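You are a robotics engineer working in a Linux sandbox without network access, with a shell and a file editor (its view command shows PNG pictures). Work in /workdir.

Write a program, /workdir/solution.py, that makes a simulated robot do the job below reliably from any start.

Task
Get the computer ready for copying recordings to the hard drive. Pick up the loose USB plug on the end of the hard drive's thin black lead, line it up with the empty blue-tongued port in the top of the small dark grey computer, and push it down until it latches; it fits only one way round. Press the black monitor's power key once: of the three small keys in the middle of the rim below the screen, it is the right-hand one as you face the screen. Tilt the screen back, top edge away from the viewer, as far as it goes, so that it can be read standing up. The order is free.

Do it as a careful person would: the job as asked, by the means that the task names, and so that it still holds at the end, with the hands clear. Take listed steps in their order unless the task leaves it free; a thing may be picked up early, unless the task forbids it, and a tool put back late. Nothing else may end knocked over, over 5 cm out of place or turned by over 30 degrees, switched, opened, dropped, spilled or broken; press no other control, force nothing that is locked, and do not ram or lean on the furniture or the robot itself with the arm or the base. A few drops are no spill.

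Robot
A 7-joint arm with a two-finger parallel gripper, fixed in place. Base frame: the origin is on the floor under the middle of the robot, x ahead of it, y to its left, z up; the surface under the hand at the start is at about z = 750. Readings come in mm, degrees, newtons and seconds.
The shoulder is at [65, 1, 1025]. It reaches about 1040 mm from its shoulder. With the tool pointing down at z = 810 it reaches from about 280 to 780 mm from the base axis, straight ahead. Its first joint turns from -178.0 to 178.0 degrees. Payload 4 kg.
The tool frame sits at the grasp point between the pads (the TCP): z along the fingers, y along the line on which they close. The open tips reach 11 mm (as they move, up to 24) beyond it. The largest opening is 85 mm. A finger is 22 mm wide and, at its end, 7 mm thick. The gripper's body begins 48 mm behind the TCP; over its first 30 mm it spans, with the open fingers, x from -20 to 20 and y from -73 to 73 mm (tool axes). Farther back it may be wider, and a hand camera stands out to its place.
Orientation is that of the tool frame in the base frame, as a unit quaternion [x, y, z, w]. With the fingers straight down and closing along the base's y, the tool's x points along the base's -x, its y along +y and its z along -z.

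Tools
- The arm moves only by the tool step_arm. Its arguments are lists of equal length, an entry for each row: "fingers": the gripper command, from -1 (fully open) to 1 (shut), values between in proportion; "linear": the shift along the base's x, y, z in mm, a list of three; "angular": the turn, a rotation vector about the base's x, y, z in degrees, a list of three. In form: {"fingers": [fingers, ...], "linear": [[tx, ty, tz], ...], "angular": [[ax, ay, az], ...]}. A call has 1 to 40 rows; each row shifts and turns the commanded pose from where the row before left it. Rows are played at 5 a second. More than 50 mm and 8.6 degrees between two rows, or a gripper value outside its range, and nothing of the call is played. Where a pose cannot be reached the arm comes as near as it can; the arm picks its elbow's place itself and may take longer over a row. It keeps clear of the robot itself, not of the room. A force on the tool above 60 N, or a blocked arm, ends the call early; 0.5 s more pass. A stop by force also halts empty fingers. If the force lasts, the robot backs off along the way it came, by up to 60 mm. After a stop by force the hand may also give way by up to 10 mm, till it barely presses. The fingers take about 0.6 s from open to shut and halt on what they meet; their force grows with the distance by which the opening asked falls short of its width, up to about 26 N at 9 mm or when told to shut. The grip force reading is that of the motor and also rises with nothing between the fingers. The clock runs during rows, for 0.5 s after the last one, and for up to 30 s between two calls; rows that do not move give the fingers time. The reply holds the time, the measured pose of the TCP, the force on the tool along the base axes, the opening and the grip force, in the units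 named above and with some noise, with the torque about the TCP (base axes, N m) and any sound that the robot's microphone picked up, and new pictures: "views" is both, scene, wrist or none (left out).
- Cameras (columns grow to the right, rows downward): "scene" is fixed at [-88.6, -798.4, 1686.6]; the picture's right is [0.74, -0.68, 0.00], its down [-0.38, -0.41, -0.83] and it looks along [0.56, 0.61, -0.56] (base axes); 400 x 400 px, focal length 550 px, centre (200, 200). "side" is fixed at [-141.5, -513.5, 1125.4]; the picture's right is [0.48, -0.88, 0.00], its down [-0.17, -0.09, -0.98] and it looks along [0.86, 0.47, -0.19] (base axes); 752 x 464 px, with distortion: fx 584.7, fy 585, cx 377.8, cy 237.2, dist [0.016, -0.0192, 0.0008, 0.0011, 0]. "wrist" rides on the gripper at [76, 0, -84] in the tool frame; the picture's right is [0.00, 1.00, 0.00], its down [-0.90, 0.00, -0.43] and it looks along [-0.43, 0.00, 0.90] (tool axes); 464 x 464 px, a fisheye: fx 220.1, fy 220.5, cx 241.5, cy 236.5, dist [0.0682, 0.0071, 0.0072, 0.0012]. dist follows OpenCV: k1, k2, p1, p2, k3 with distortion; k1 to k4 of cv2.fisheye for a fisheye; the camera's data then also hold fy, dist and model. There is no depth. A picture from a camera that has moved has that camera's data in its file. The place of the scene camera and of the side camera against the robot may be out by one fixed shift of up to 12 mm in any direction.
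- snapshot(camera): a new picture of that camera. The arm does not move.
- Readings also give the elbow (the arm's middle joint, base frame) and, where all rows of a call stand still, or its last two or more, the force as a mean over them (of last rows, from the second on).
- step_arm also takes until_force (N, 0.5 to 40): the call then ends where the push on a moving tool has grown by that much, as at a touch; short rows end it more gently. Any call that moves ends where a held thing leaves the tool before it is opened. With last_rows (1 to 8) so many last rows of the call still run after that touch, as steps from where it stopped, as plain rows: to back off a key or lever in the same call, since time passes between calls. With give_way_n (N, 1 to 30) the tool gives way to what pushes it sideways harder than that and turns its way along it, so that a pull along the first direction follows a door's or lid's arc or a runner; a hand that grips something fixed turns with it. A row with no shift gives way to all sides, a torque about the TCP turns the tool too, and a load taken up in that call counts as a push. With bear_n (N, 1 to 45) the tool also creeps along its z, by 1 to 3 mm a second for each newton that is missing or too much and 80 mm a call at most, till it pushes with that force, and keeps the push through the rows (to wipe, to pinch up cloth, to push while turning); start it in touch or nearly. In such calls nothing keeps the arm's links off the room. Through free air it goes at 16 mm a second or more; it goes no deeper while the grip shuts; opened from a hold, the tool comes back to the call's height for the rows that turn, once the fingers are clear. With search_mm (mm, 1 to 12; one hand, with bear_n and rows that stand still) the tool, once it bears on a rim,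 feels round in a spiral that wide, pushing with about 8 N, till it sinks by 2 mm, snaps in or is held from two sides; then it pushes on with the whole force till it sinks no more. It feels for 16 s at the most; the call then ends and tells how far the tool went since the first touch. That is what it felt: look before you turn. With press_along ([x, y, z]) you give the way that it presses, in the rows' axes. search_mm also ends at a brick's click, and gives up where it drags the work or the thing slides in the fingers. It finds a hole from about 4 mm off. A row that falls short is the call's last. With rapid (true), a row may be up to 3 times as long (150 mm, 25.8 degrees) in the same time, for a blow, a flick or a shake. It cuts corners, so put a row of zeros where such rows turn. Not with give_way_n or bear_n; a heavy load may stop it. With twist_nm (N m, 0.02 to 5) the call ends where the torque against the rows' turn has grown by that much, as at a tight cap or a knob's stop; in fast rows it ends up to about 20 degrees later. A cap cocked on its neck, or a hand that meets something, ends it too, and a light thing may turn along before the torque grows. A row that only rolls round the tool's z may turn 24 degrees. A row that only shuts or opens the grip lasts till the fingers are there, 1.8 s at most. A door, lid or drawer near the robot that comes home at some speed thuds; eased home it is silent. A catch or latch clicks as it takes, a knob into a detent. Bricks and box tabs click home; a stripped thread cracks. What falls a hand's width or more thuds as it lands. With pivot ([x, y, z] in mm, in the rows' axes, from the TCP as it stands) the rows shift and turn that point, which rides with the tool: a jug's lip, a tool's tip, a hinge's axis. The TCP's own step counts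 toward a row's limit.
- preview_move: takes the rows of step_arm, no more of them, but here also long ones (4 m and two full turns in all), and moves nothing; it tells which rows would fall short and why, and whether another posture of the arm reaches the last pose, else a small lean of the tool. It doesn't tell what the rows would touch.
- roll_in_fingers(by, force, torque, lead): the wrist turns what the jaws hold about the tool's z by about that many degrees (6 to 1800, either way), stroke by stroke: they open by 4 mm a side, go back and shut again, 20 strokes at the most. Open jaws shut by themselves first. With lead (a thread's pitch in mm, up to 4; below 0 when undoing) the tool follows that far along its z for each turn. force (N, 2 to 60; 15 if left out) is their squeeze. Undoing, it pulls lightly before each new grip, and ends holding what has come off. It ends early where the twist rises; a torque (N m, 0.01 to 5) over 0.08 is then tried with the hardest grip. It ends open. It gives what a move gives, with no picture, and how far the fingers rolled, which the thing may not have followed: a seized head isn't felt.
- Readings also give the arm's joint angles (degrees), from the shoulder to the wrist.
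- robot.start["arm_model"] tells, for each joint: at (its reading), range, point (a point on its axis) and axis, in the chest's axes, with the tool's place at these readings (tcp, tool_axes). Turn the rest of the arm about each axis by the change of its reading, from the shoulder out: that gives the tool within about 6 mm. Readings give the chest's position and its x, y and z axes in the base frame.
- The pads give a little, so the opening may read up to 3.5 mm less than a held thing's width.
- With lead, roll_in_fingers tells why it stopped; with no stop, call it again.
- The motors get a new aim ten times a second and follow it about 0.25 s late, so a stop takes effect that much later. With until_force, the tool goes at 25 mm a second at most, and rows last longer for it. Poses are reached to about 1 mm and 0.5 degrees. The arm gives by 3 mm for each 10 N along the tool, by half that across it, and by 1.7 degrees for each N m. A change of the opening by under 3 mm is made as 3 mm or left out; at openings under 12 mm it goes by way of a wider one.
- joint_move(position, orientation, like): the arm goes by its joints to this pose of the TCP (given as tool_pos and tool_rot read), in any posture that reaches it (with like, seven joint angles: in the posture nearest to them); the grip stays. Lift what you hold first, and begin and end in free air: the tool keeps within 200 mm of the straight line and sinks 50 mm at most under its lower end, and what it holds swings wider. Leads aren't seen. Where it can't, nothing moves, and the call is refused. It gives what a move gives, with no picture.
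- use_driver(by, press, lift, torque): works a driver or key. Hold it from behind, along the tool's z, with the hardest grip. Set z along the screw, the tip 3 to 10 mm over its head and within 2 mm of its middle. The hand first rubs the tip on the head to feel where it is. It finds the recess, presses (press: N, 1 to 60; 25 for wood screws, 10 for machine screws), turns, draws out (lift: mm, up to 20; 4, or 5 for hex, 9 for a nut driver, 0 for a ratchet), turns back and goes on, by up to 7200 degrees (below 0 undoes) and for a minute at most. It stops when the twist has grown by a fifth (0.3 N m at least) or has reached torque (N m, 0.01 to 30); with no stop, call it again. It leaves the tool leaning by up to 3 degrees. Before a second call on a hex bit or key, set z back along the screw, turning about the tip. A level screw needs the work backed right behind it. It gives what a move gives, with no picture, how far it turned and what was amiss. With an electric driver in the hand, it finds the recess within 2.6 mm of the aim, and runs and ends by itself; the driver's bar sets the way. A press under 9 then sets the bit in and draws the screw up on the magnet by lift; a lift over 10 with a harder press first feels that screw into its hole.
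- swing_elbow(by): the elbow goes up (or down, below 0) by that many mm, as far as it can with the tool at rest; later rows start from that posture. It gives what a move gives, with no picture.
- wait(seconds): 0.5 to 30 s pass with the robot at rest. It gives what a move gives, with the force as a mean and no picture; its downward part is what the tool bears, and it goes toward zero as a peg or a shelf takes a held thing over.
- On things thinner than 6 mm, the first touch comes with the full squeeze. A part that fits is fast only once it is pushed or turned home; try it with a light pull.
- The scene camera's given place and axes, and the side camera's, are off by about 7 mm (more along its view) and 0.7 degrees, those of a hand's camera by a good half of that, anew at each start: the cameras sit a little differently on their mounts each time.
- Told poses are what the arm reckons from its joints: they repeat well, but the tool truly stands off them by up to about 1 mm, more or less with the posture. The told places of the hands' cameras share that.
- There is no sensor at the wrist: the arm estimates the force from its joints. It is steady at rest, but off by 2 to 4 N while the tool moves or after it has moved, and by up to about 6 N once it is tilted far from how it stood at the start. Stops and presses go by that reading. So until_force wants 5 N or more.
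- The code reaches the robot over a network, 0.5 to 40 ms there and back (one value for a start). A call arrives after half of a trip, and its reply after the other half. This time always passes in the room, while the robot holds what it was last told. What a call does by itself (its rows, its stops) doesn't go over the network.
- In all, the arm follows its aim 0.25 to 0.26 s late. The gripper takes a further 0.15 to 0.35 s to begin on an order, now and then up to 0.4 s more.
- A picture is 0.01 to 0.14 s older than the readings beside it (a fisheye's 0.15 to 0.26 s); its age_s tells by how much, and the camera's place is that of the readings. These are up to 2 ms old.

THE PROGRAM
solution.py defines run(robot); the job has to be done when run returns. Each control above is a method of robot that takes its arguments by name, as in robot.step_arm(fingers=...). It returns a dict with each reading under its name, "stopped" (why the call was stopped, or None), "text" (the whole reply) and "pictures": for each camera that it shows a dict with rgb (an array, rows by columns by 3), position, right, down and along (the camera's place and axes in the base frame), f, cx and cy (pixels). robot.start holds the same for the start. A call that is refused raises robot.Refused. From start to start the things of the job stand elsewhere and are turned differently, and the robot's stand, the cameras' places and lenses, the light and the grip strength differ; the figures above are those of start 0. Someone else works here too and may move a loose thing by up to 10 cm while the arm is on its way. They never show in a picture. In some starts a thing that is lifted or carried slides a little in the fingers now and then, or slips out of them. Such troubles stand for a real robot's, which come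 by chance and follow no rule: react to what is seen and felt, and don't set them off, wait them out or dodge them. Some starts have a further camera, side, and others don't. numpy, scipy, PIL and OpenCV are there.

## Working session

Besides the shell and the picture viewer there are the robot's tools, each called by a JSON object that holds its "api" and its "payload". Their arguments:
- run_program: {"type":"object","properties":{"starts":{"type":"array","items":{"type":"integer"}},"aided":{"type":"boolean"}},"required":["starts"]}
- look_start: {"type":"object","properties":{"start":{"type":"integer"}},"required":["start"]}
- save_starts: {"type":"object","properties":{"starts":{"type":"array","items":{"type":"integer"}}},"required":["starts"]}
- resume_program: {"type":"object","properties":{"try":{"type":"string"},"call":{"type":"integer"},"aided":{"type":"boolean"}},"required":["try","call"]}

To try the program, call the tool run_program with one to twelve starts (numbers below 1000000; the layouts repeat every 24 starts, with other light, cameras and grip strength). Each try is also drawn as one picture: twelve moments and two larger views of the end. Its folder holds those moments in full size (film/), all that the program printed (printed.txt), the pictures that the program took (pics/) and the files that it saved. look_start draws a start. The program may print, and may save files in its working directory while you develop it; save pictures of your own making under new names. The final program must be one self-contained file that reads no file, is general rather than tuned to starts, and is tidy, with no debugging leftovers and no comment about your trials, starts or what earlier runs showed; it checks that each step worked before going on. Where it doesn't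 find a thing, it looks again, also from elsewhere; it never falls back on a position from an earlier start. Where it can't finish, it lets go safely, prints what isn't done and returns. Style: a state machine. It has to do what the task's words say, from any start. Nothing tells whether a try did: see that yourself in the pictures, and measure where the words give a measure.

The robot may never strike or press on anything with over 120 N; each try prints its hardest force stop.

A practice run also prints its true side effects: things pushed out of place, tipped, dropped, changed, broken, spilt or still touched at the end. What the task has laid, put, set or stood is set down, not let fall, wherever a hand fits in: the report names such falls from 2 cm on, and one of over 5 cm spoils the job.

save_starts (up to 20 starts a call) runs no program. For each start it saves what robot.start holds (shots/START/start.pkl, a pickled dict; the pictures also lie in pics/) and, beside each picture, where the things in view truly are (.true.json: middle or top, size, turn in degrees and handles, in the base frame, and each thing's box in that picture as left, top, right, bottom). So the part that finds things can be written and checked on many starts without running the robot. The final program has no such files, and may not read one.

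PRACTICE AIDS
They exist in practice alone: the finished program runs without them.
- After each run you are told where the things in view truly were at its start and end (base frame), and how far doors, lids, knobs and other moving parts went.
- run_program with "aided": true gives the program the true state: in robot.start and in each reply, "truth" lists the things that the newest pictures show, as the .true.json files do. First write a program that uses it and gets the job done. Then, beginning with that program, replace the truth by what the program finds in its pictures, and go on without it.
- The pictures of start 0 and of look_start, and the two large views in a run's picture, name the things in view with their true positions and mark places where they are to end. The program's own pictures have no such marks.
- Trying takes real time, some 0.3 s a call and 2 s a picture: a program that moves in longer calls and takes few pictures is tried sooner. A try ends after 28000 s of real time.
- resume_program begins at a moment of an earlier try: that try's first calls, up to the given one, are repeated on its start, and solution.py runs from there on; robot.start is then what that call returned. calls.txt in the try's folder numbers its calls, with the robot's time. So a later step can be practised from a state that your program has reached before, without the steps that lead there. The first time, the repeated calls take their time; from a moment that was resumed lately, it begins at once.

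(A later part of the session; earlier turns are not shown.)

```bash
cd /workdir && cat src/60_job.py
```

```text
# ---------------------------------------------------------------- the job

FINGERTIP = 24.5            # how far the shut fingers reach beyond the TCP
HIGH = DESK + 490           # a height of the TCP that clears everything on the desk
PRESS_DOWN = {"press_along": [0, 0, -1]}
EDGE_LEAN = 68              # the hand's lean at the port when it holds the plug by its faces
PORT_BIAS = 2.5             # the slanted look puts the port this much too far away
PRELOAD = 3.0               # how far below the computer's top the tip is aimed while it feels for the port
SWEEP_LINES = [(10, 0)] + [(15, y) for y in (1.1, -1.1, 0, 2.2, -2.2, 0.5, -0.5, 1.6, -1.6)]   # half length, offset
KEY_RISE, KEY_STROKE = 2.3, 3.9     # how far the key stands out of the rim, and how far the finger aims beyond it
TILT_TRAVEL = 51.5          # how far the screen's top edge moves from upright to its stop


class Job:
    """A state machine: each state is a method that does one step, checks it and returns the next state."""

    def __init__(self, robot):
        self.robot, self.arm = robot, Arm(robot)
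        self.parts = {"the plug is not latched in its port": [self.find_port, 8],
                      "the power key is not pressed": [self.find_key, 3],
                      "the screen is not tilted back": [self.push_screen, 3]}
        self.part, self.surveys, self.layings = None, 0, 0
        self.screen = self.facing = self.face = self.key = self.key_view = self.corner = self.lamp_was_lit = None
        self.computer = self.port = self.port_yaw = self.port_axes = self.inward = self.by_width = None
        self.plug = self.hint = self.desk_view = self.spot = self.roll = self.tip = self.top = self.free_force = None
        self.trail, self.lines = [], []
        self.strictness = 1.0       # a soft or grainy camera lowers every match, so less is asked after each miss

    def run(self):
        state = self.next_part
        while state:
            try:
                state = state()
            except (Trouble, self.robot.Refused) as trouble:
                print(f"{state.__name__}: {trouble}")
                if isinstance(trouble, Unseen):
                    self.strictness = max(self.strictness - 0.1, 0.8)
                state = self.recover
        for undone in self.parts:
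            print("Not done:", undone)

    def next_part(self):
        self.part = next((part for part, (_, tries) in self.parts.items() if tries > 0), None)
        if self.part is None:
            return self.withdraw
        return self.survey if self.screen is None else self.parts[self.part][0]

    def finish_part(self):
        del self.parts[self.part]
        return self.next_part

    def recover(self):
        """Lays down what the hand still holds, gets clear, and counts a failed try."""
        arm = self.arm
        with contextlib.suppress(Trouble, self.robot.Refused):
            if self.trail and self.holds_plug():
                if arm.position[2] > COMPUTER_TOP and np.linalg.norm(level(arm.position - self.computer)) < 200:
                    arm.go(arm.position + 30 * UP, step=6)
                    arm.travel(*self.overview(), direct=True)
                for position, axes in self.trail[:0:-1]:
                    arm.go(position, axes, 20)
                self.lay_down(*self.trail[0])
        with contextlib.suppress(Trouble, self.robot.Refused):
            if self.trail:
                self.trail, self.hint = [], arm.position
            arm.grip(np.clip(arm.opening, 32, 85))
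            self.back_off()
        self.parts[self.part][1] -= 1
        return self.next_part

    def withdraw(self):
        with contextlib.suppress(Trouble, self.robot.Refused):
            az = azimuth(self.arm.position)
            self.arm.travel(400 * heading(az) + HIGH * UP, leaning(az, 10))

    def back_off(self):
        arm = self.arm
        if arm.position[2] < HIGH - 60:
            arm.go(arm.position - 55 * arm.axes[:, 2], step=12)
            arm.go(arm.position + 40 * UP)
        arm.grip(85)

    # ------------------------------------------------------------ looking round

    def look_at(self, point, *offsets):
        """A picture of a point, taken from the first of these offsets that the camera can safely get to."""
        for back, twist, lean, offset in itertools.product((0, 50, 100, 170), (0, 80, -80), (20, -5, 40), offsets):
            az, sight = azimuth(point) + twist, back * unit(level(point)) - offset
            axes = leaning(az, np.clip(lean + np.degrees(np.arctan2(sight @ heading(az), -sight[2])), -20, 70))
            with contextlib.suppress(Unreachable):
                self.arm.travel(point - sight - axes @ MOUNT, axes, room=35)
                return self.arm.look()
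        raise Unreachable("there is no room to look")

    def look_over_desk(self, azimuths, radius=540):
        views = []
        for az in azimuths:
            self.arm.travel(radius * heading(az) + HIGH * UP, leaning(az, 50))
            views.append(self.arm.look())
        return views

    def survey(self):
        """Looks over the desk from high up, calibrates the camera and finds the monitor and the computer."""
        arm, scene = self.arm, self.robot.start["pictures"]["scene"]
        if arm.position[2] > MONITOR_TOP:
            arm.move(level(arm.position) + HIGH * UP)
        sight = np.array(scene["along"])
        ahead = azimuth(scene["position"] + sight * (DESK + 100 - scene["position"][2]) / sight[2])
        spread = min(45 + 15 * self.surveys, 90)
        self.surveys += 1
        views = self.look_over_desk(ahead + np.arange(spread, -spread - 1, -30))
        arm.mount = mounting(np.median([mount_error(view.picture) for view in views], 0))
        views = [View(view.picture, view.tcp, view.tool, arm.mount) for view in views]
        middle, reach = 600 * heading(ahead), 400 + 5 * spread
        score, place, yaw = find_top(views, middle + COMPUTER_TOP * UP, reach, COMPUTER_SIZE, np.arange(0, 180, 3))
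        if score > 0.38 * self.strictness:
            self.note_computer(place, yaw)
        self.find_monitor(views, middle, reach, np.arange(0, 180, 1.5))
        return self.next_part

    def note_computer(self, place, yaw):
        self.computer, self.port_yaw = place, yaw
        self.arm.planner.obstacles["computer"] = Box(place - 65 * UP, yaw, COMPUTER_SIZE + (130,))

    def find_monitor(self, views, near, reach, yaws):
        _, place, yaw = find_top(views, level(near) + MONITOR_TOP * UP, reach, MONITOR_SIZE, yaws)
        score, place, yaw = find_top(views, place, 12, MONITOR_SIZE, yaw + np.arange(-2, 2.1, 0.25), 1.5)
        if score < 0.33 * self.strictness:
            self.screen = None
            raise Unseen("the monitor is not in sight")
        self.facing = yaw if heading(yaw) @ place > 0 else yaw + 180
        self.screen = level(place) - (MONITOR_SIZE[0] / 2 + 1) * heading(self.facing)
        self.arm.planner.obstacles["monitor"] = Box(
            self.screen + 75 * heading(self.facing) + (DESK + 183) * UP, self.facing, (150, MONITOR_SIZE[1], 366))

    def revisit_monitor(self):
        az = azimuth(self.screen)
        views = self.look_over_desk((az + 16, az - 14))
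        self.find_monitor(views, self.screen, 130, self.facing + np.arange(-30, 30, 1.5))

    # ------------------------------------------------------------ the port

    def overview(self):
        """A pose that has the computer's top in sight."""
        out = unit(level(self.computer))
        return self.computer + 150 * UP - 140 * out, leaning(azimuth(out), 48)

    def fit_port(self, view, yaws, reach):
        guesses = [find_port(view, self.computer + turn(UP, yaw) @ PORT_FROM_MIDDLE, yaw + np.arange(-4, 4.1, 1), reach)
                   for yaw in yaws]
        return max(guesses, key=lambda found: found[0])

    def find_port(self):
        """Finds the port, and the side from which the hand can bring the plug the right way round."""
        arm = self.arm
        if self.port is not None:
            return self.seek_plug
        if self.computer is None:
            self.screen = None
            raise Unseen("the computer is not in sight")
        arm.travel(*self.overview())
        score, port, yaw = self.fit_port(arm.look(), (self.port_yaw, self.port_yaw + 180), 50)
        if score < 0.65 * self.strictness:
            self.computer = None
            raise Unseen("the computer's top is not where it was seen")
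        self.note_computer(port - turn(UP, yaw) @ PORT_FROM_MIDDLE, yaw)
        self.by_width = heading(yaw + 90) @ port > heading(yaw + 180) @ port
        self.inward = heading(yaw + (90 if self.by_width else 180))
        self.port_axes = leaning(azimuth(self.inward), 90 if self.by_width else EDGE_LEAN)
        close = port + 55 * UP - 22 * self.inward
        arm.travel(close + 30 * UP - 50 * self.inward, self.port_axes)
        arm.go(close)
        score, port, _ = find_port(arm.look(), port, [yaw], 8, PORT_MARKS, 0.25)
        arm.go(close + 30 * UP - 50 * self.inward)
        if score < 0.8 * self.strictness:
            raise Unseen("the port does not show from close by")
        self.port = port - PORT_BIAS * self.inward
        return self.seek_plug

    # ------------------------------------------------------------ the plug on the desk

    def seek_plug(self):
        """Looks down on one stretch of the desk after the other, the likeliest first."""
        left, right = sorted((azimuth(self.screen), azimuth(self.computer)), reverse=True)
        places = [radius * heading(az) + DESK * UP for radius in (480, 700)
                  for az in np.arange(right - 25, left + 40, 10000 / radius)] + [self.computer]
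        hint = 480 * heading((left + right) / 2) if self.hint is None else self.hint
        places.sort(key=lambda place: np.linalg.norm(level(place - hint)))
        ruled_out = []
        for place in [level(hint) + DESK * UP] + places:
            if self.arm.planner.obstacles["monitor"].distance(place) < 30:
                continue
            with contextlib.suppress(Unreachable):
                view = self.look_at(place, 270 * UP + 170 * unit(level(place)) - 0.35 * level(place))
                for _ in range(3):
                    score, plug = find_plug(view, place, 100 if place is self.computer else 190, ruled_out)
                    if score < 1.15 * self.strictness:
                        break
                    if self.confirm_plug(plug):
                        return self.choose_spot
                    ruled_out.append(plug.place)
        raise Unseen("the plug is not in sight")

    def confirm_plug(self, guess):
        """Whether a likeness of the plug is clear from closer by, has the label, or is new on the bare desk."""
        with contextlib.suppress(Unreachable):
            score, self.plug = find_plug(self.look_at(guess.place, 220 * UP, 280 * UP), guess.place, 25)
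            if not 1.2 * self.strictness < score < 1.7:
                return score >= 1.7
            view = self.look_for_label(self.plug)
            score = max(score, find_plug(view, self.plug.place, 10)[0])
            is_new = self.desk_view is not None and clutter(self.desk_view, [self.plug.place], 25)[0] < 0.15
            has_label = label_shows(view, self.plug) > 0.1
            return has_label and not self.plug.flat or (has_label or is_new) and score > 1.45 * self.strictness
        return False

    def look_for_label(self, plug):
        """A picture of a plug's left side, or of its top if it lies flat."""
        side = heading(plug.yaw + 90) * (0 if plug.flat else 0.5)
        return self.look_at(plug.place, 230 * (UP + side), 310 * (UP + side))

    def sees_label(self, plug):
        return label_shows(self.look_for_label(plug), plug) > 0.06

    def sight_plug(self, reach=45):
        """Finds the plug again from close by; tells whether it lies as it was thought to."""
        before = self.plug
        score, self.plug = find_plug(self.arm.look(), before.place, reach)
        self.hint = before.place
        if score < 1.15 * self.strictness:
            raise Unseen("the plug is not where it was seen")
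        return np.linalg.norm(self.plug.place - before.place) < 12 and abs(wrap(self.plug.yaw - before.yaw)) < 15

    def choose_spot(self):
        """Picks a bare piece of desk, well away from the monitor, where the hand has room to take the plug."""
        if self.spot is None:
            side = np.sign(wrap(azimuth(self.computer) - azimuth(self.screen)))
            places = np.array([radius * heading(azimuth(self.screen) + side * az) + DESK * UP
                               for radius in (440, 480, 520) for az in range(30, 64, 3)])
            gaps = self.arm.planner.obstacles["monitor"].distance(places)
            self.desk_view = self.look_at(places[np.abs(gaps - 300).argmin()], 330 * UP)
            place = places[(clutter(self.desk_view, places, 80) + np.abs(gaps - 300) / 2000).argmin()]
            self.spot = Plug(place, azimuth(place) + side * 110, False)
        return self.check_lie

    def check_lie(self):
        """Decides whether the plug can be gripped for the port as it lies, and else how to lay it anew."""
        place, yaw, flat = self.plug
        self.roll = 0
        if np.linalg.norm(place - self.spot.place) < 70 and abs(wrap(yaw - self.spot.yaw)) < 65:
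            if flat:
                right_way_up = not self.sees_label(self.plug)
            else:       # a plug that leans to its left hides the label from both sides
                right_way_up = self.sees_label(self.plug) or not self.sees_label(Plug(place, yaw + 180, flat))
            if right_way_up and (self.by_width or not flat):
                return self.view_plug
            self.roll = 40 * (1 if right_way_up or not flat and self.layings % 2 else -1)
        self.layings += 1
        if self.layings % 4 == 0:
            raise Trouble("the plug does not stay the right way up")
        return self.shift_plug

    def holds_plug(self):
        return self.arm.fingers > 0.9 and 5 < self.arm.opening < 19

    def grasp(self, plug, way, lean, roll):
        """The pose in which the fingertips are beside a plug's body, just over the surface."""
        ahead = way * heading(plug.yaw)
        axes = turn(heading(plug.yaw), roll) @ leaning(azimuth(ahead), lean)
        lowest = 1.2 + 11 * abs(axes[2, 0]) + 14 * abs(axes[2, 1])
        return plug.place + lean / 5 * ahead + lowest * UP - FINGERTIP * axes[:, 2], axes

    def shifting_grasp(self):
        """A grasp from above that the arm can get to, and from which the wrist can turn to the spot."""
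        swing = wrap(self.spot.yaw - self.plug.yaw) - wrap(azimuth(self.spot.place) - azimuth(self.plug.place))
        for roll, lean, way in itertools.product((0, 20, -20), (28, 0, 50), (-1, 1)):
            position, axes = self.grasp(self.plug, way, lean, roll)
            wrist = wrap(azimuth(way * heading(self.plug.yaw)) - azimuth(self.plug.place))
< truncated lines 281-328 >
...nt = [], position
        self.back_off()

    def view_plug(self):
        """Measures the plug's place from straight above."""
        ahead, flat = heading(self.plug.yaw), self.plug.flat
        self.arm.travel(self.plug.place + 85 * UP + MOUNT[0] * ahead, frame(-UP, -ahead))
        if not self.sight_plug() or self.plug.flat != flat:
            raise Trouble("the plug has moved")
        return self.grip_faces if not self.by_width else self.grip_width if flat else self.roll_plug

    def grip_faces(self):
        """Grips the plug by its broad faces, with the fingers slanted toward its tip."""
        arm, place, ahead = self.arm, self.plug.place, heading(self.plug.yaw)
        axes = turn(heading(self.plug.yaw + 90), EDGE_LEAN - 90) @ frame(-UP, -ahead)
        position = place - 12.4 * ahead + 1.2 * UP - axes @ [11, 0, FINGERTIP]
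        arm.grip(35)
        arm.go(position - 30 * axes[:, 2], axes)
        arm.move(position, axes, 5, until_force=10)
        arm.grip(0)
        self.trail = [(arm.position, arm.axes)]
        if not 6.8 < arm.opening < 9.2 or arm.position[2] > position[2] + 3:
            raise Trouble("the plug does not sit square in the fingers")
        self.tip = arm.axes.T @ (place + PLUG_MIDDLE * ahead + PLUG_WIDTH / 2 * UP - arm.position) * [1, 0, 1]
        return self.bring_plug

    def roll_plug(self):
        """Rolls the plug on to its label between the fingers, and shuts them before the lead can turn it back."""
        arm, ahead, left = self.arm, heading(self.plug.yaw), heading(self.plug.yaw + 90)
        gap, axes = 16.0, turn(ahead, 30) @ frame(-UP, -ahead)
        hinge = self.plug.place - 8 * ahead + 3.5 * left - axes @ [0, gap / 2, FINGERTIP]
        arc = [hinge + 15.8 * (np.cos(a) * left + np.sin(a) * UP) for a in np.radians(np.linspace(108, 52, 22))]
        arm.grip(gap)
        arm.go(arc[0] + 20 * UP, axes)
        arm.go(arc[0] + UP, axes, 6)
        arm.hold(5, bear_n=8, **PRESS_DOWN)
        arm.rows(np.diff(arc, axis=0), np.zeros((21, 3)), bear_n=8, **PRESS_DOWN)
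        arm.grip(0)
        self.trail = [(arm.position, arm.axes)]
        arm.go(level(arm.position + FINGERTIP * arm.axes[:, 2]) + (DESK + 10 + FINGERTIP) * UP, frame(-UP, -ahead))
        return self.bed_plug

    def grip_width(self):
        """Grips a plug that lies flat across its width, high enough for the desk to right it if it leans."""
        arm, ahead = self.arm, heading(self.plug.yaw)
        position = self.plug.place - 8 * ahead + (4 + FINGERTIP) * UP
        arm.grip(35)
        arm.go(position + 25 * UP, frame(-UP, -ahead))
        arm.move(position, step=5, until_force=10)
        arm.grip(0)
        return self.bed_plug

    def bed_plug(self):
        """Presses the held plug on to the desk, rocking, so that it lies square and deep between the pads."""
        arm = self.arm
        self.trail = [self.grasp(self.plug, -1, 0, 40)]     # let go in this pose, it rolls back on to its edge
        rocking = np.outer(np.repeat([2.5, -2.5, 2.5, -2.5], [3, 6, 6, 3]), heading(self.plug.yaw + 90))
        for _ in range(3):
            arm.hold(8, bear_n=20, **PRESS_DOWN)
            arm.rows(0 * rocking, rocking, bear_n=20, pivot=[0, 0, -22], **PRESS_DOWN)
            arm.hold(3, bear_n=10, **PRESS_DOWN)
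            if 14.3 < arm.opening < 15.6 and arm.position[2] < DESK + FINGERTIP + 3:
                self.tip = np.array([-PLUG_MIDDLE - 8, 0, arm.position[2] - DESK - PLUG_THICKNESS / 2])
                return self.bring_plug
        raise Trouble("the plug does not sit square in the fingers")

    # ------------------------------------------------------------ plugging in

    def bring_plug(self):
        """Carries the plug, tip down, to the port, and checks on the way that the computer has stayed."""
        arm, az = self.arm, azimuth(self.computer)
        # Should it have to be laid back, the tip goes first: a plug set down on its rear end kinks its lead.
        self.trail = [self.grasp(self.plug, -1, 45 if self.by_width else EDGE_LEAN - 45, 0)]
        self.carry(arm.position + 80 * UP, arm.axes, 12)
        self.carry(500 * heading(az) + (DESK + 160) * UP, leaning(az, 0), 25)
        self.carry(*self.overview(), 20)
        score, port, _ = self.fit_port(arm.look(), [self.port_yaw], 50)
        if score < 0.25 or np.linalg.norm(port - self.port) > 12:
            self.port = None
            raise Trouble("the computer is not where it was")
        arm.travel(self.over_port(-50, 0, 50), self.port_axes, direct=True)     # the lead has little to spare
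        arm.go(self.over_port(0, 0, 25), step=12)
        self.lines = list(SWEEP_LINES)
        return self.touch_top

    def port_frame(self):
        return turn(UP, azimuth(self.inward))

    def over_port(self, inward, aside, up):
        """Where the TCP is when the plug's tip is so far from the port."""
        return self.port + self.port_frame() @ [inward, aside, up] - self.port_axes @ self.tip

    def tip_offset(self):
        """From the port to the plug's tip: inward, aside and up."""
        return (self.arm.position + self.arm.axes @ self.tip - self.port) @ self.port_frame()

    def depth(self):
        return self.top - self.tip_offset()[2]

    def load(self):
        """The force on the plug: inward, aside and up."""
        return (self.arm.force - self.free_force) @ self.port_frame()

    def nudge(self, shift, count=3, pitch=0, **options):
        """Shifts the aim of the plug's tip (inward, aside, up), and pitches the hand about the tip."""
        arm, axes = self.arm, self.port_frame()
        stopped = arm.rows([axes @ shift / count] * count, [axes[:, 1] * pitch / count] * count,
                           pivot=(arm.axes @ self.tip).tolist(), **options)
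        note("nudge", self.tip_offset(), self.load(), pitch or "")
        if not self.holds_plug():
            raise Trouble("the plug has slipped out")
        return stopped

    def press(self, inward, aside, down, pitch=0):
        """One step toward pressing the plug with these forces."""
        self.nudge(np.clip((self.load() + [inward, aside, -down]) * [0.35, 0.3, 0.45], -2.5, 2.5), pitch=pitch)

    def ease_off(self):
        for _ in range(16):
            self.press(0, 0, -2)
            if self.load()[2] < 2:
                break

    def touch_top(self):
        """Sets the plug's tip down just beyond the port."""
        if not self.lines:
            raise Trouble("the plug does not go into the port")
        reach, aside = self.lines[0]
        self.arm.go(self.over_port(reach, aside, 14), self.port_axes, 6)
        self.free_force = self.arm.force
        self.nudge([0, 0, -30], 40, until_force=5)
        self.top = self.tip_offset()[2]
        for _ in range(8):      # the stop may come short of the top, so the tip must be felt to sink no more
            if self.top < (-3.5 if self.by_width else -8):
                break
            self.nudge([0, 0, -PRELOAD])
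            before, self.top = self.top, self.tip_offset()[2]
            if self.top > before - 0.5:
                return self.sweep
        raise Trouble("the plug has shifted in the fingers")

    def sweep(self):
        """Draws the tip lightly back over the port until it drops in or is held."""
        reach, aside = self.lines.pop(0)
        heights, drags = [self.top], [0]
        for _ in range(int(2 * reach / 1.4) + 2):
            self.nudge([-1.4, np.clip(0.5 * (aside - self.tip_offset()[1]), -0.5, 0.5), 0])
            heights.append(self.tip_offset()[2])
            drags.append(self.load()[0])
            held = min(drags[-2:]) > min(np.median(drags[3:-2] + [3.5]) + 3, 6.3)
            if held or heights[-1] < max(heights[-3:]) - 1.2:
                return self.push_home
        return self.lift_tip

    def lift_tip(self):
        self.ease_off()
        self.nudge([0, 0, max(self.depth(), 0) + 10], 8)
        return self.touch_top

    def straighten(self, way):
        """A plug that has turned in the fingers meets the port early or late and sticks in its mouth.
        Moving the hand on till it is over the port turns the plug back."""
        for _ in range(4):
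            self.press(0, 0, 11)
        if abs(self.tip_offset()[0]) > 3 and self.depth() < 4.5:
            for force in np.minimum(np.arange(4, 24), 15):
                if way * self.tip_offset()[0] > -0.5:
                    break
                self.press(way * force, 0, 8)

    def push_home(self):
        """Pushes lightly into the port's mouth, then firmly; where the plug sticks, it is wiggled and rocked."""
        self.arm.heard, way = "", -np.sign(self.tip_offset()[0])
        self.straighten(way)
        start, pitched = self.tip_offset(), 0
        remedies = [(3, 0, 0), (-3, 0, 0), (0, 3, 0), (0, -3, 0)] + [(0, 0, 2 * way)] * 5 + [(0, 0, -2 * way)] * 10
        for _ in range(60):
            force = 25 if self.depth() > 4.5 else 11
            stuck = self.load()[2] > force - 2.5
            finger = self.arm.position + self.arm.axes @ [-11, 0, FINGERTIP]
            if stuck and 4.5 < self.depth() < 16 and finger[2] < COMPUTER_TOP + 1.5:
                return self.grip_higher
            if stuck and not remedies:
                break
            inward, aside, pitch = remedies.pop(0) if stuck else (0, 0, 0)
            self.press(inward, aside, force, pitch)
            pitched += pitch
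            if "snap" in self.arm.heard:
                return self.let_go
            if np.linalg.norm(level(self.tip_offset() - start)) > 5 + abs(pitched) / 2:
                break
        return self.lift_tip

    def grip_higher(self):
        """Takes a new hold on a plug that stands in the port, but has slid too deep into the fingers to go home."""
        arm = self.arm
        self.ease_off()
        arm.grip(arm.opening + 6)
        arm.go(arm.position + 6 * UP, step=3)
        arm.grip(0)
        self.tip = self.tip - arm.axes.T @ (6 * UP)
        return self.push_home

    def let_go(self):
        self.ease_off()
        self.arm.grip(35)
        self.trail = []
        self.back_off()
        if plug_stands(self.arm.look(), self.port) < 0.15:
            self.hint = self.port
            raise Trouble("the port is empty again")
        return self.finish_part

    # ------------------------------------------------------------ the monitor

    def facing_pose(self, point):
        """Tool axes that put an upper corner of the shut fingers on a point of the screen, and that corner."""
        arm, options = self.arm, []
        for off in (-20, 20, -40, 40):
            axes = leaning(self.facing + off, 60)
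            corner = axes @ [11, 7 * np.sign(off), FINGERTIP]
            postures = arm.planner.postures(point - 90 * heading(self.facing + off) + 40 * UP - corner,
                                            axes, arm.joints)
            if postures:
                options.append((min(arm.planner.slack(postures[0]), 15), -abs(off), -off, axes, corner))
        if not options:
            raise Trouble("the monitor is out of reach")
        return max(options, key=lambda option: option[:3])[3:]

    def find_key(self):
        self.revisit_monitor()
        arm, into = self.arm, heading(self.facing)
        self.key = self.screen - 3 * into + 3 * heading(self.facing - 90) + KEY_HEIGHT * UP
        axes, self.corner = self.facing_pose(self.key)
        self.key_view = self.key - 70 * unit(level(axes[:, 2])) + 30 * UP - self.corner
        arm.travel(self.key_view - 50 * axes[:, 2] + 50 * UP, axes)
        arm.go(self.key_view, axes)
        lamp = find_lamp(arm.look(), self.key, self.facing, 30)
        if self.lamp_was_lit is None:
            self.lamp_was_lit = lamp is not None
        if self.lamp_was_lit != (lamp is not None):
            self.back_off()
            return self.finish_part
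        if lamp is not None:
            self.key = level(lamp) - 1.2 * into + 1.1 * heading(self.facing - 90) + KEY_HEIGHT * UP
        return self.feel_rim

    def feel_rim(self):
        """Touches the bare rim beside the keys lightly, to learn just how far off it is."""
        arm, into = self.arm, heading(self.facing)
        beside = self.key + 26 * heading(self.facing - 90) + 2 * UP - self.corner
        arm.grip(0)
        arm.go(beside - 9 * into, step=15)
        forces = []
        for _ in range(22):
            arm.rows([0.5 * into] * 2 + [0 * into] * 2, np.zeros((4, 3)))
            forces.append(-arm.force @ into)
            note("rim", (arm.position - beside) @ into, forces[-1])
            if len(forces) > 2 and forces[-1] > np.median(forces) + 2.5:
                self.key = self.key + ((arm.position - beside) @ into - KEY_RISE) * into
                self.face = level(self.key) + KEY_RISE * into
                arm.rows([-5 * into] * 3, np.zeros((3, 3)))
                return self.press_key
        raise Trouble("the rim is not where it was seen")

    def press_key(self):
        """Presses and lets go in one brisk, short stroke, so that the key has no time to chatter."""
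        arm, into = self.arm, heading(self.facing)
        front = self.key + heading(self.facing - 90) - self.corner
        arm.go(front - 10 * into, step=10)
        arm.go(front - 5 * into, step=2)
        arm.rows(np.outer([(front - arm.position) @ into + KEY_STROKE, -14, 0], into), np.zeros((3, 3)))
        arm.go(self.key_view, step=15)
        arm.grip(85)
        if self.lamp_was_lit == (find_lamp(arm.look(), self.key, self.facing, 30) is not None):
            raise Trouble("the lamp has not changed")
        self.back_off()
        return self.finish_part

    def push_screen(self):
        """Pushes the top of the rim back until the hand stalls at the hinge's stop; more would rock the monitor."""
        if self.face is None:
            self.revisit_monitor()
            self.face = self.screen
        arm, into = self.arm, heading(self.facing)
        rim = self.face + (MONITOR_TOP - 11) * UP
        axes, corner = self.facing_pose(rim)
        arm.travel(rim - 90 * into + 40 * UP - corner, axes)
        arm.grip(0)
        arm.go(rim - 28 * into - corner, axes, 20)
        arm.go(rim - 20 * into - corner, axes, 3)
        idle, gone = arm.force, -20
        for _ in range(36):
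            step = (2.0 if gone < TILT_TRAVEL - 16 else 0.7) * into
            arm.rows([step] * 3 + [0 * step] * 2, np.zeros((5, 3)))
            before, gone, force = gone, (arm.position + corner - rim) @ into, (idle - arm.force) @ into
            stalled = gone < before + 1.1
            at_stop = force > 4 and gone > TILT_TRAVEL + (-4 if stalled else 2)
            if at_stop or force > 16 or gone > TILT_TRAVEL + 6:
                break
        arm.rows([-1.5 * into] * 14, np.zeros((14, 3)))
        if not at_stop:
            raise Trouble("the screen's stop was not felt")
        self.back_off()
        return self.finish_part


def note(*_):
    pass


def run(robot):
    Job(robot).run()
```

View /workdir/view/lamps.png

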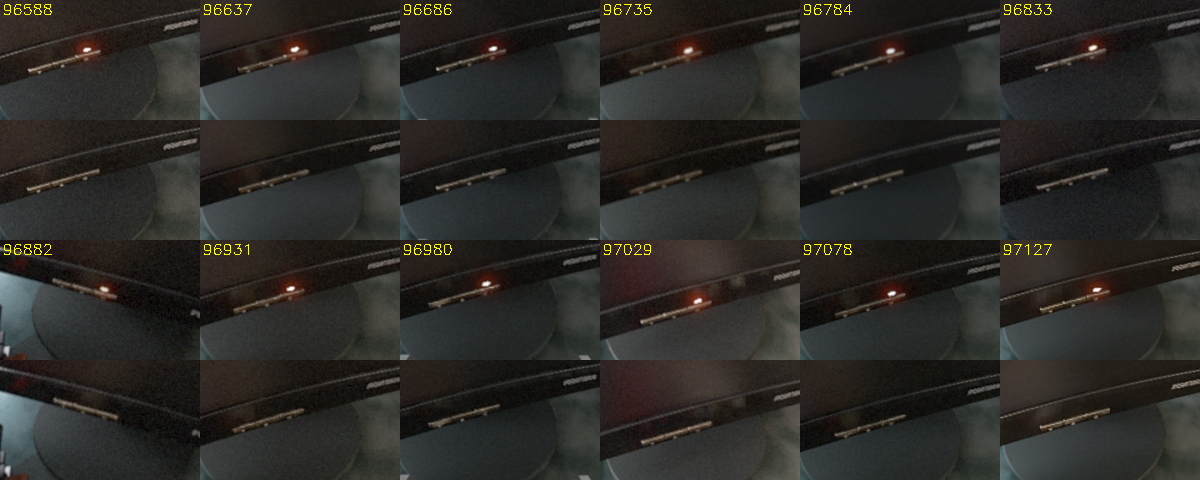

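View /workdir/runs/113_start97029/film.png

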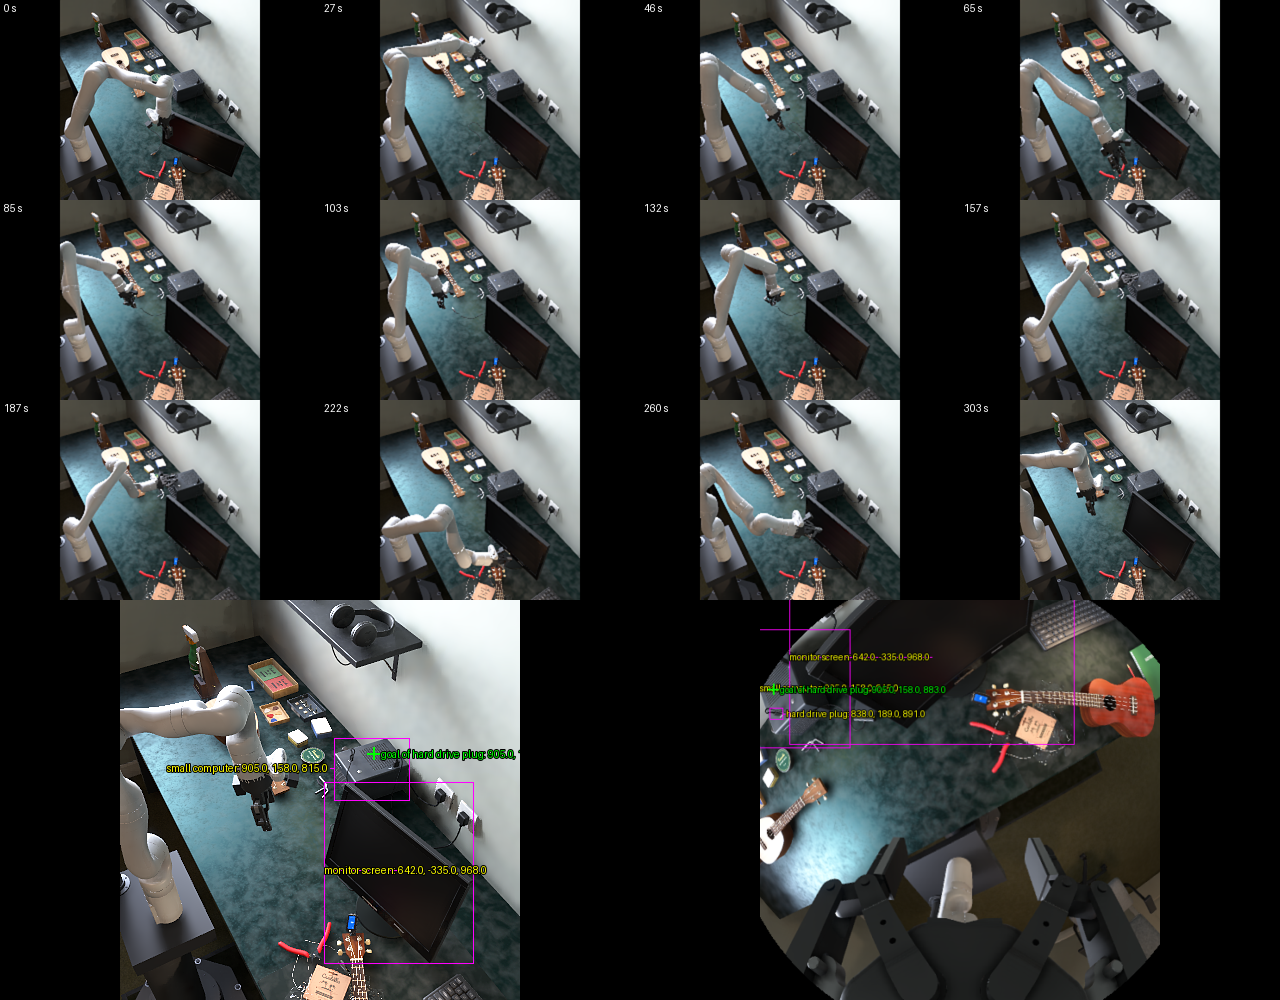

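```bash
cd /workdir && head -30 runs/113_start97029/calls.txt; ls runs/113_start97029/pics runs/113_start97029/film; cat dev/pv.py; cat src/25_plan.py
```

```text
1 3.7 s joint_move
2 7.4 s joint_move
3 8.5 s step_arm
4 10.8 s joint_move
5 11.9 s step_arm
6 14.2 s joint_move
7 15.4 s step_arm
8 17.6 s joint_move
9 18.8 s step_arm
10 27.1 s joint_move
11 28.8 s joint_move
12 30.0 s step_arm
13 33.0 s joint_move
14 35.9 s joint_move
15 36.8 s step_arm
16 37.9 s step_arm
17 38.9 s step_arm
18 40.7 s joint_move
19 43.6 s joint_move
20 46.5 s joint_move
21 47.6 s step_arm
22 50.7 s joint_move
23 51.9 s step_arm
24 55.1 s joint_move
25 56.3 s step_arm
26 58.9 s joint_move
27 61.6 s joint_move
28 65.0 s joint_move
29 68.4 s joint_move
30 69.5 s step_arm
runs/113_start97029/film:
00_0s.png
01_27s.png
02_46s.png
03_65s.png
04_85s.png
05_103s.png
06_132s.png
07_157s.png
08_187s.png
09_222s.png
10_260s.png
11_303s.png

runs/113_start97029/pics:
000_scene.json
000_scene.png
000_side.json
000_side.png
000_wrist.json
000_wrist.png
004_wrist.json
004_wrist.png
006_wrist.json
006_wrist.png
009_wrist.json
009_wrist.png
011_wrist.json
011_wrist.png
015_wrist.json
015_wrist.png
020_wrist.json
020_wrist.png
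027_wrist.json
027_wrist.png
029_wrist.json
029_wrist.png
032_wrist.json
032_wrist.png
039_wrist.json
039_wrist.png
057_wrist.json
057_wrist.png
060_wrist.json
060_wrist.png
064_wrist.json
064_wrist.png
085_wrist.json
085_wrist.png
127_wrist.json
127_wrist.png
132_wrist.json
132_wrist.png
134_wrist.json
134_wrist.png
139_wrist.json
139_wrist.png
162_wrist.json
162_wrist.png
"""Views from a run's saved pictures."""
import json, glob, os, sys, numpy as np, cv2
sys.path.insert(0, "/workdir/dev")
def load(S, path, mount=None):
    j = json.load(open(path[:-4] + ".json"))
    j["rgb"] = cv2.imread(path)[..., ::-1].copy()
    cam = np.column_stack([j["right"], j["down"], j["along"]])
    u, _, vt = np.linalg.svd(cam); cam = u @ vt
    tool = cam @ S.MOUNT_AXES.T
    tcp = np.array(j["position"]) - tool @ S.MOUNT
    return S.View(j, tcp, tool, mount if mount is not None else S.mounting(np.zeros(6)))
def views(S, run):
    paths = sorted(glob.glob(f"/workdir/runs/{run}/pics/*_wrist.png"))
    mount = S.mounting(np.median([S.mount_error(load(S, p).picture) for p in paths[1:5]], 0))
    return {os.path.basename(p)[:3]: load(S, p, mount) for p in paths}


# ---------------------------------------------------------------- postures and clearance

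# Balls (tool frame, radius) that cover the wrist, the gripper and the camera.
HAND_BALLS = np.array([[0, 0, -250, 50], [0, 0, -190, 48], [0, 0, -135, 46], [0, 0, -90, 42],
                       [60, 28, -160, 30], [60, -28, -160, 30], [80, 0, -90, 24], [-46, 0, -128, 26],
                       [0, 54, -48, 26], [0, -54, -48, 26], [0, 46, -4, 18], [0, -46, -4, 18],
                       [0, 0, 10, 16]], float)


class Box:
    """An upright obstacle."""

    def __init__(self, centre, yaw, size):
        self.centre, self.half = np.asarray(centre, float), np.asarray(size) / 2
        self.axes = turn(UP, yaw)

    def distance(self, points):
        beyond = np.abs((points - self.centre) @ self.axes) - self.half
        return np.linalg.norm(np.maximum(beyond, 0), axis=-1)


class Planner:
    """Finds postures of the arm, and ways between them, that keep clear of the known obstacles."""

    def __init__(self, start):
        model, chest = start["arm_model"], np.array(start["chest position"])
        self.zero, self.limits = np.array(model["at"]), np.array(model["range"])
        self.pivots = np.array(model["point"]) + chest
        self.hinges = np.array([unit(a) for a in model["axis"]])
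        self.tcp, self.tool = np.array(model["tcp"]) + chest, np.array(model["tool_axes"]).T
        self.obstacles = {}

    def forward(self, joints):
        """The TCP, the tool's axes, and a point on and the direction of each joint's axis."""
        turns = Rotation.from_rotvec(self.hinges * np.radians(joints - self.zero)[:, None]).as_matrix()
        spin, shift, pivots, hinges = np.eye(3), np.zeros(3), [], []
        for pivot, hinge, local in zip(self.pivots, self.hinges, turns):
            pivots.append(spin @ pivot + shift)
            hinges.append(spin @ hinge)
            shift, spin = shift + spin @ (pivot - local @ pivot), spin @ local
        return spin @ self.tcp + shift, spin @ self.tool, np.array(pivots), np.array(hinges)

    def solve(self, position, axes, seed):
        """The posture near `seed`, with the same third joint, that reaches a pose; or None."""
        joints, free = np.array(seed, float), [0, 1, 3, 4, 5, 6]
        for _ in range(40):
            tcp, tool, pivots, hinges = self.forward(joints)
            error = np.r_[(position - tcp) / 300, cv2.Rodrigues(axes @ tool.T)[0].ravel()]
            if np.linalg.norm(error) < 2e-3:
                joints = (joints + 180) % 360 - 180
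                return joints if self.slack(joints) > 0 else None
            jacobian = np.vstack([np.cross(hinges, tcp - pivots).T / 300, hinges.T])[:, free]
            change = jacobian.T @ np.linalg.solve(jacobian @ jacobian.T + 1e-3 * np.eye(6), error)
            joints[free] += np.degrees(change) * min(1, 0.5 / np.abs(change).max())
        return None

    def slack(self, joints):
        """Degrees left to the nearest joint limit; a straight elbow, or one swung far back, counts as one."""
        return min((joints - self.limits[:, 0]).min(), (self.limits[:, 1] - joints).min(),
                   joints[3] - 12, joints[1] + 30)

    def clearance(self, joints):
        tcp, tool, pivots, _ = self.forward(joints)
        links = np.vstack([np.linspace(pivots[1], pivots[3], 7)[3:], np.linspace(pivots[3], pivots[5], 6)])
        centres = np.vstack([links, tcp + HAND_BALLS[:, :3] @ tool.T])
        radii = np.r_[np.full(len(links), 55.0), HAND_BALLS[:, 3]]
        gaps = [(box.distance(centres) - radii).min() for box in self.obstacles.values()]
        return min(gaps + [(centres[:, 2] - radii - DESK - 15).min()])

    def postures(self, position, axes, near, room=10):
        """Postures for a pose, the roomiest and nearest to `near` first."""
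        found = []
        swing = azimuth(position - 310 * axes[:, 2] - self.pivots[1])
        for third, bend in itertools.product((0, -20, 20, -45, 45), (60, -40)):
            joints = self.solve(position, axes, [swing + third / 2, 35, third, 100, 0, bend, 0])
            if joints is None or any(np.abs(joints - other).max() < 3 for _, other in found):
                continue
            if self.clearance(joints) > room:
                cost = (abs(third) + 0.1 * np.abs(joints - near).sum() + 2 * max(20 - abs(joints[5]), 0)
                        + max(abs(joints[4]) - 80, 0)
                        + 4 * max(25 - self.slack(joints), 0) + 2 * max(40 - self.clearance(joints), 0))
                found.append((cost, joints))
        return [joints for _, joints in sorted(found, key=lambda f: f[0])]

    def is_free(self, a, b):
        count = int(np.abs(b - a).max() / 4) + 2
        steps = np.arange(count)
        needed = np.minimum(self.clearance(a) - 3 + 2 * steps, self.clearance(b) - 3 + 2 * steps[::-1])
        return all(self.clearance(joints) >= min(gap, 45) for joints, gap in zip(np.linspace(a, b, count), needed))

    def detours(self, joints):
        """Ways out of a posture: none, straight back, up, and up to high above the table."""
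        tcp, tool = self.forward(joints)[:2]
        back = self.solve(tcp - 90 * tool[:, 2] + 30 * UP, tool, joints)
        raised = self.solve(tcp + 150 * UP - 60 * unit(level(tcp)), tool, joints)
        high = np.array([joints[0], -8, 0, 78, 0, 85, 0])
        ways = [[], [back], [raised], [high], [back, high], [raised, high]]
        return [way for way in ways if all(via is not None for via in way)
                and all(self.is_free(a, b) for a, b in zip([joints] + way, way))]

    def beeline(self, a, b):
        """Postures from a to b in which shoulder and elbow keep the TCP on a straight line; None if not free."""
        count, free = int(np.abs(b - a).max() / 30) + 2, [0, 1, 3]
        route = list(np.linspace(a, b, count))
        for joints, place in zip(route, np.linspace(self.forward(a)[0], self.forward(b)[0], count)):
            for _ in range(6):
                tcp, _, pivots, hinges = self.forward(joints)
                joints[free] += np.degrees(np.linalg.pinv(np.cross(hinges, tcp - pivots)[free].T) @ (place - tcp))
        if all(self.slack(joints) > 0 and self.clearance(joints) > 20 for joints in route[1:-1]):
            return route if all(map(self.is_free, route, route[1:])) else None
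        return None

    def route(self, a, b):
        """The shortest free list of postures from a to b that was found; or None."""
        if self.is_free(a, b):
            return [a, b]
        pairs = [([a] + out, into[::-1] + [b]) for out in self.detours(a) for into in self.detours(b)]
        for first, second in sorted(pairs, key=lambda p: np.abs(np.diff(p[0] + p[1], axis=0)).sum()):
            if self.is_free(first[-1], second[0]):
                return first + second
        return None
```

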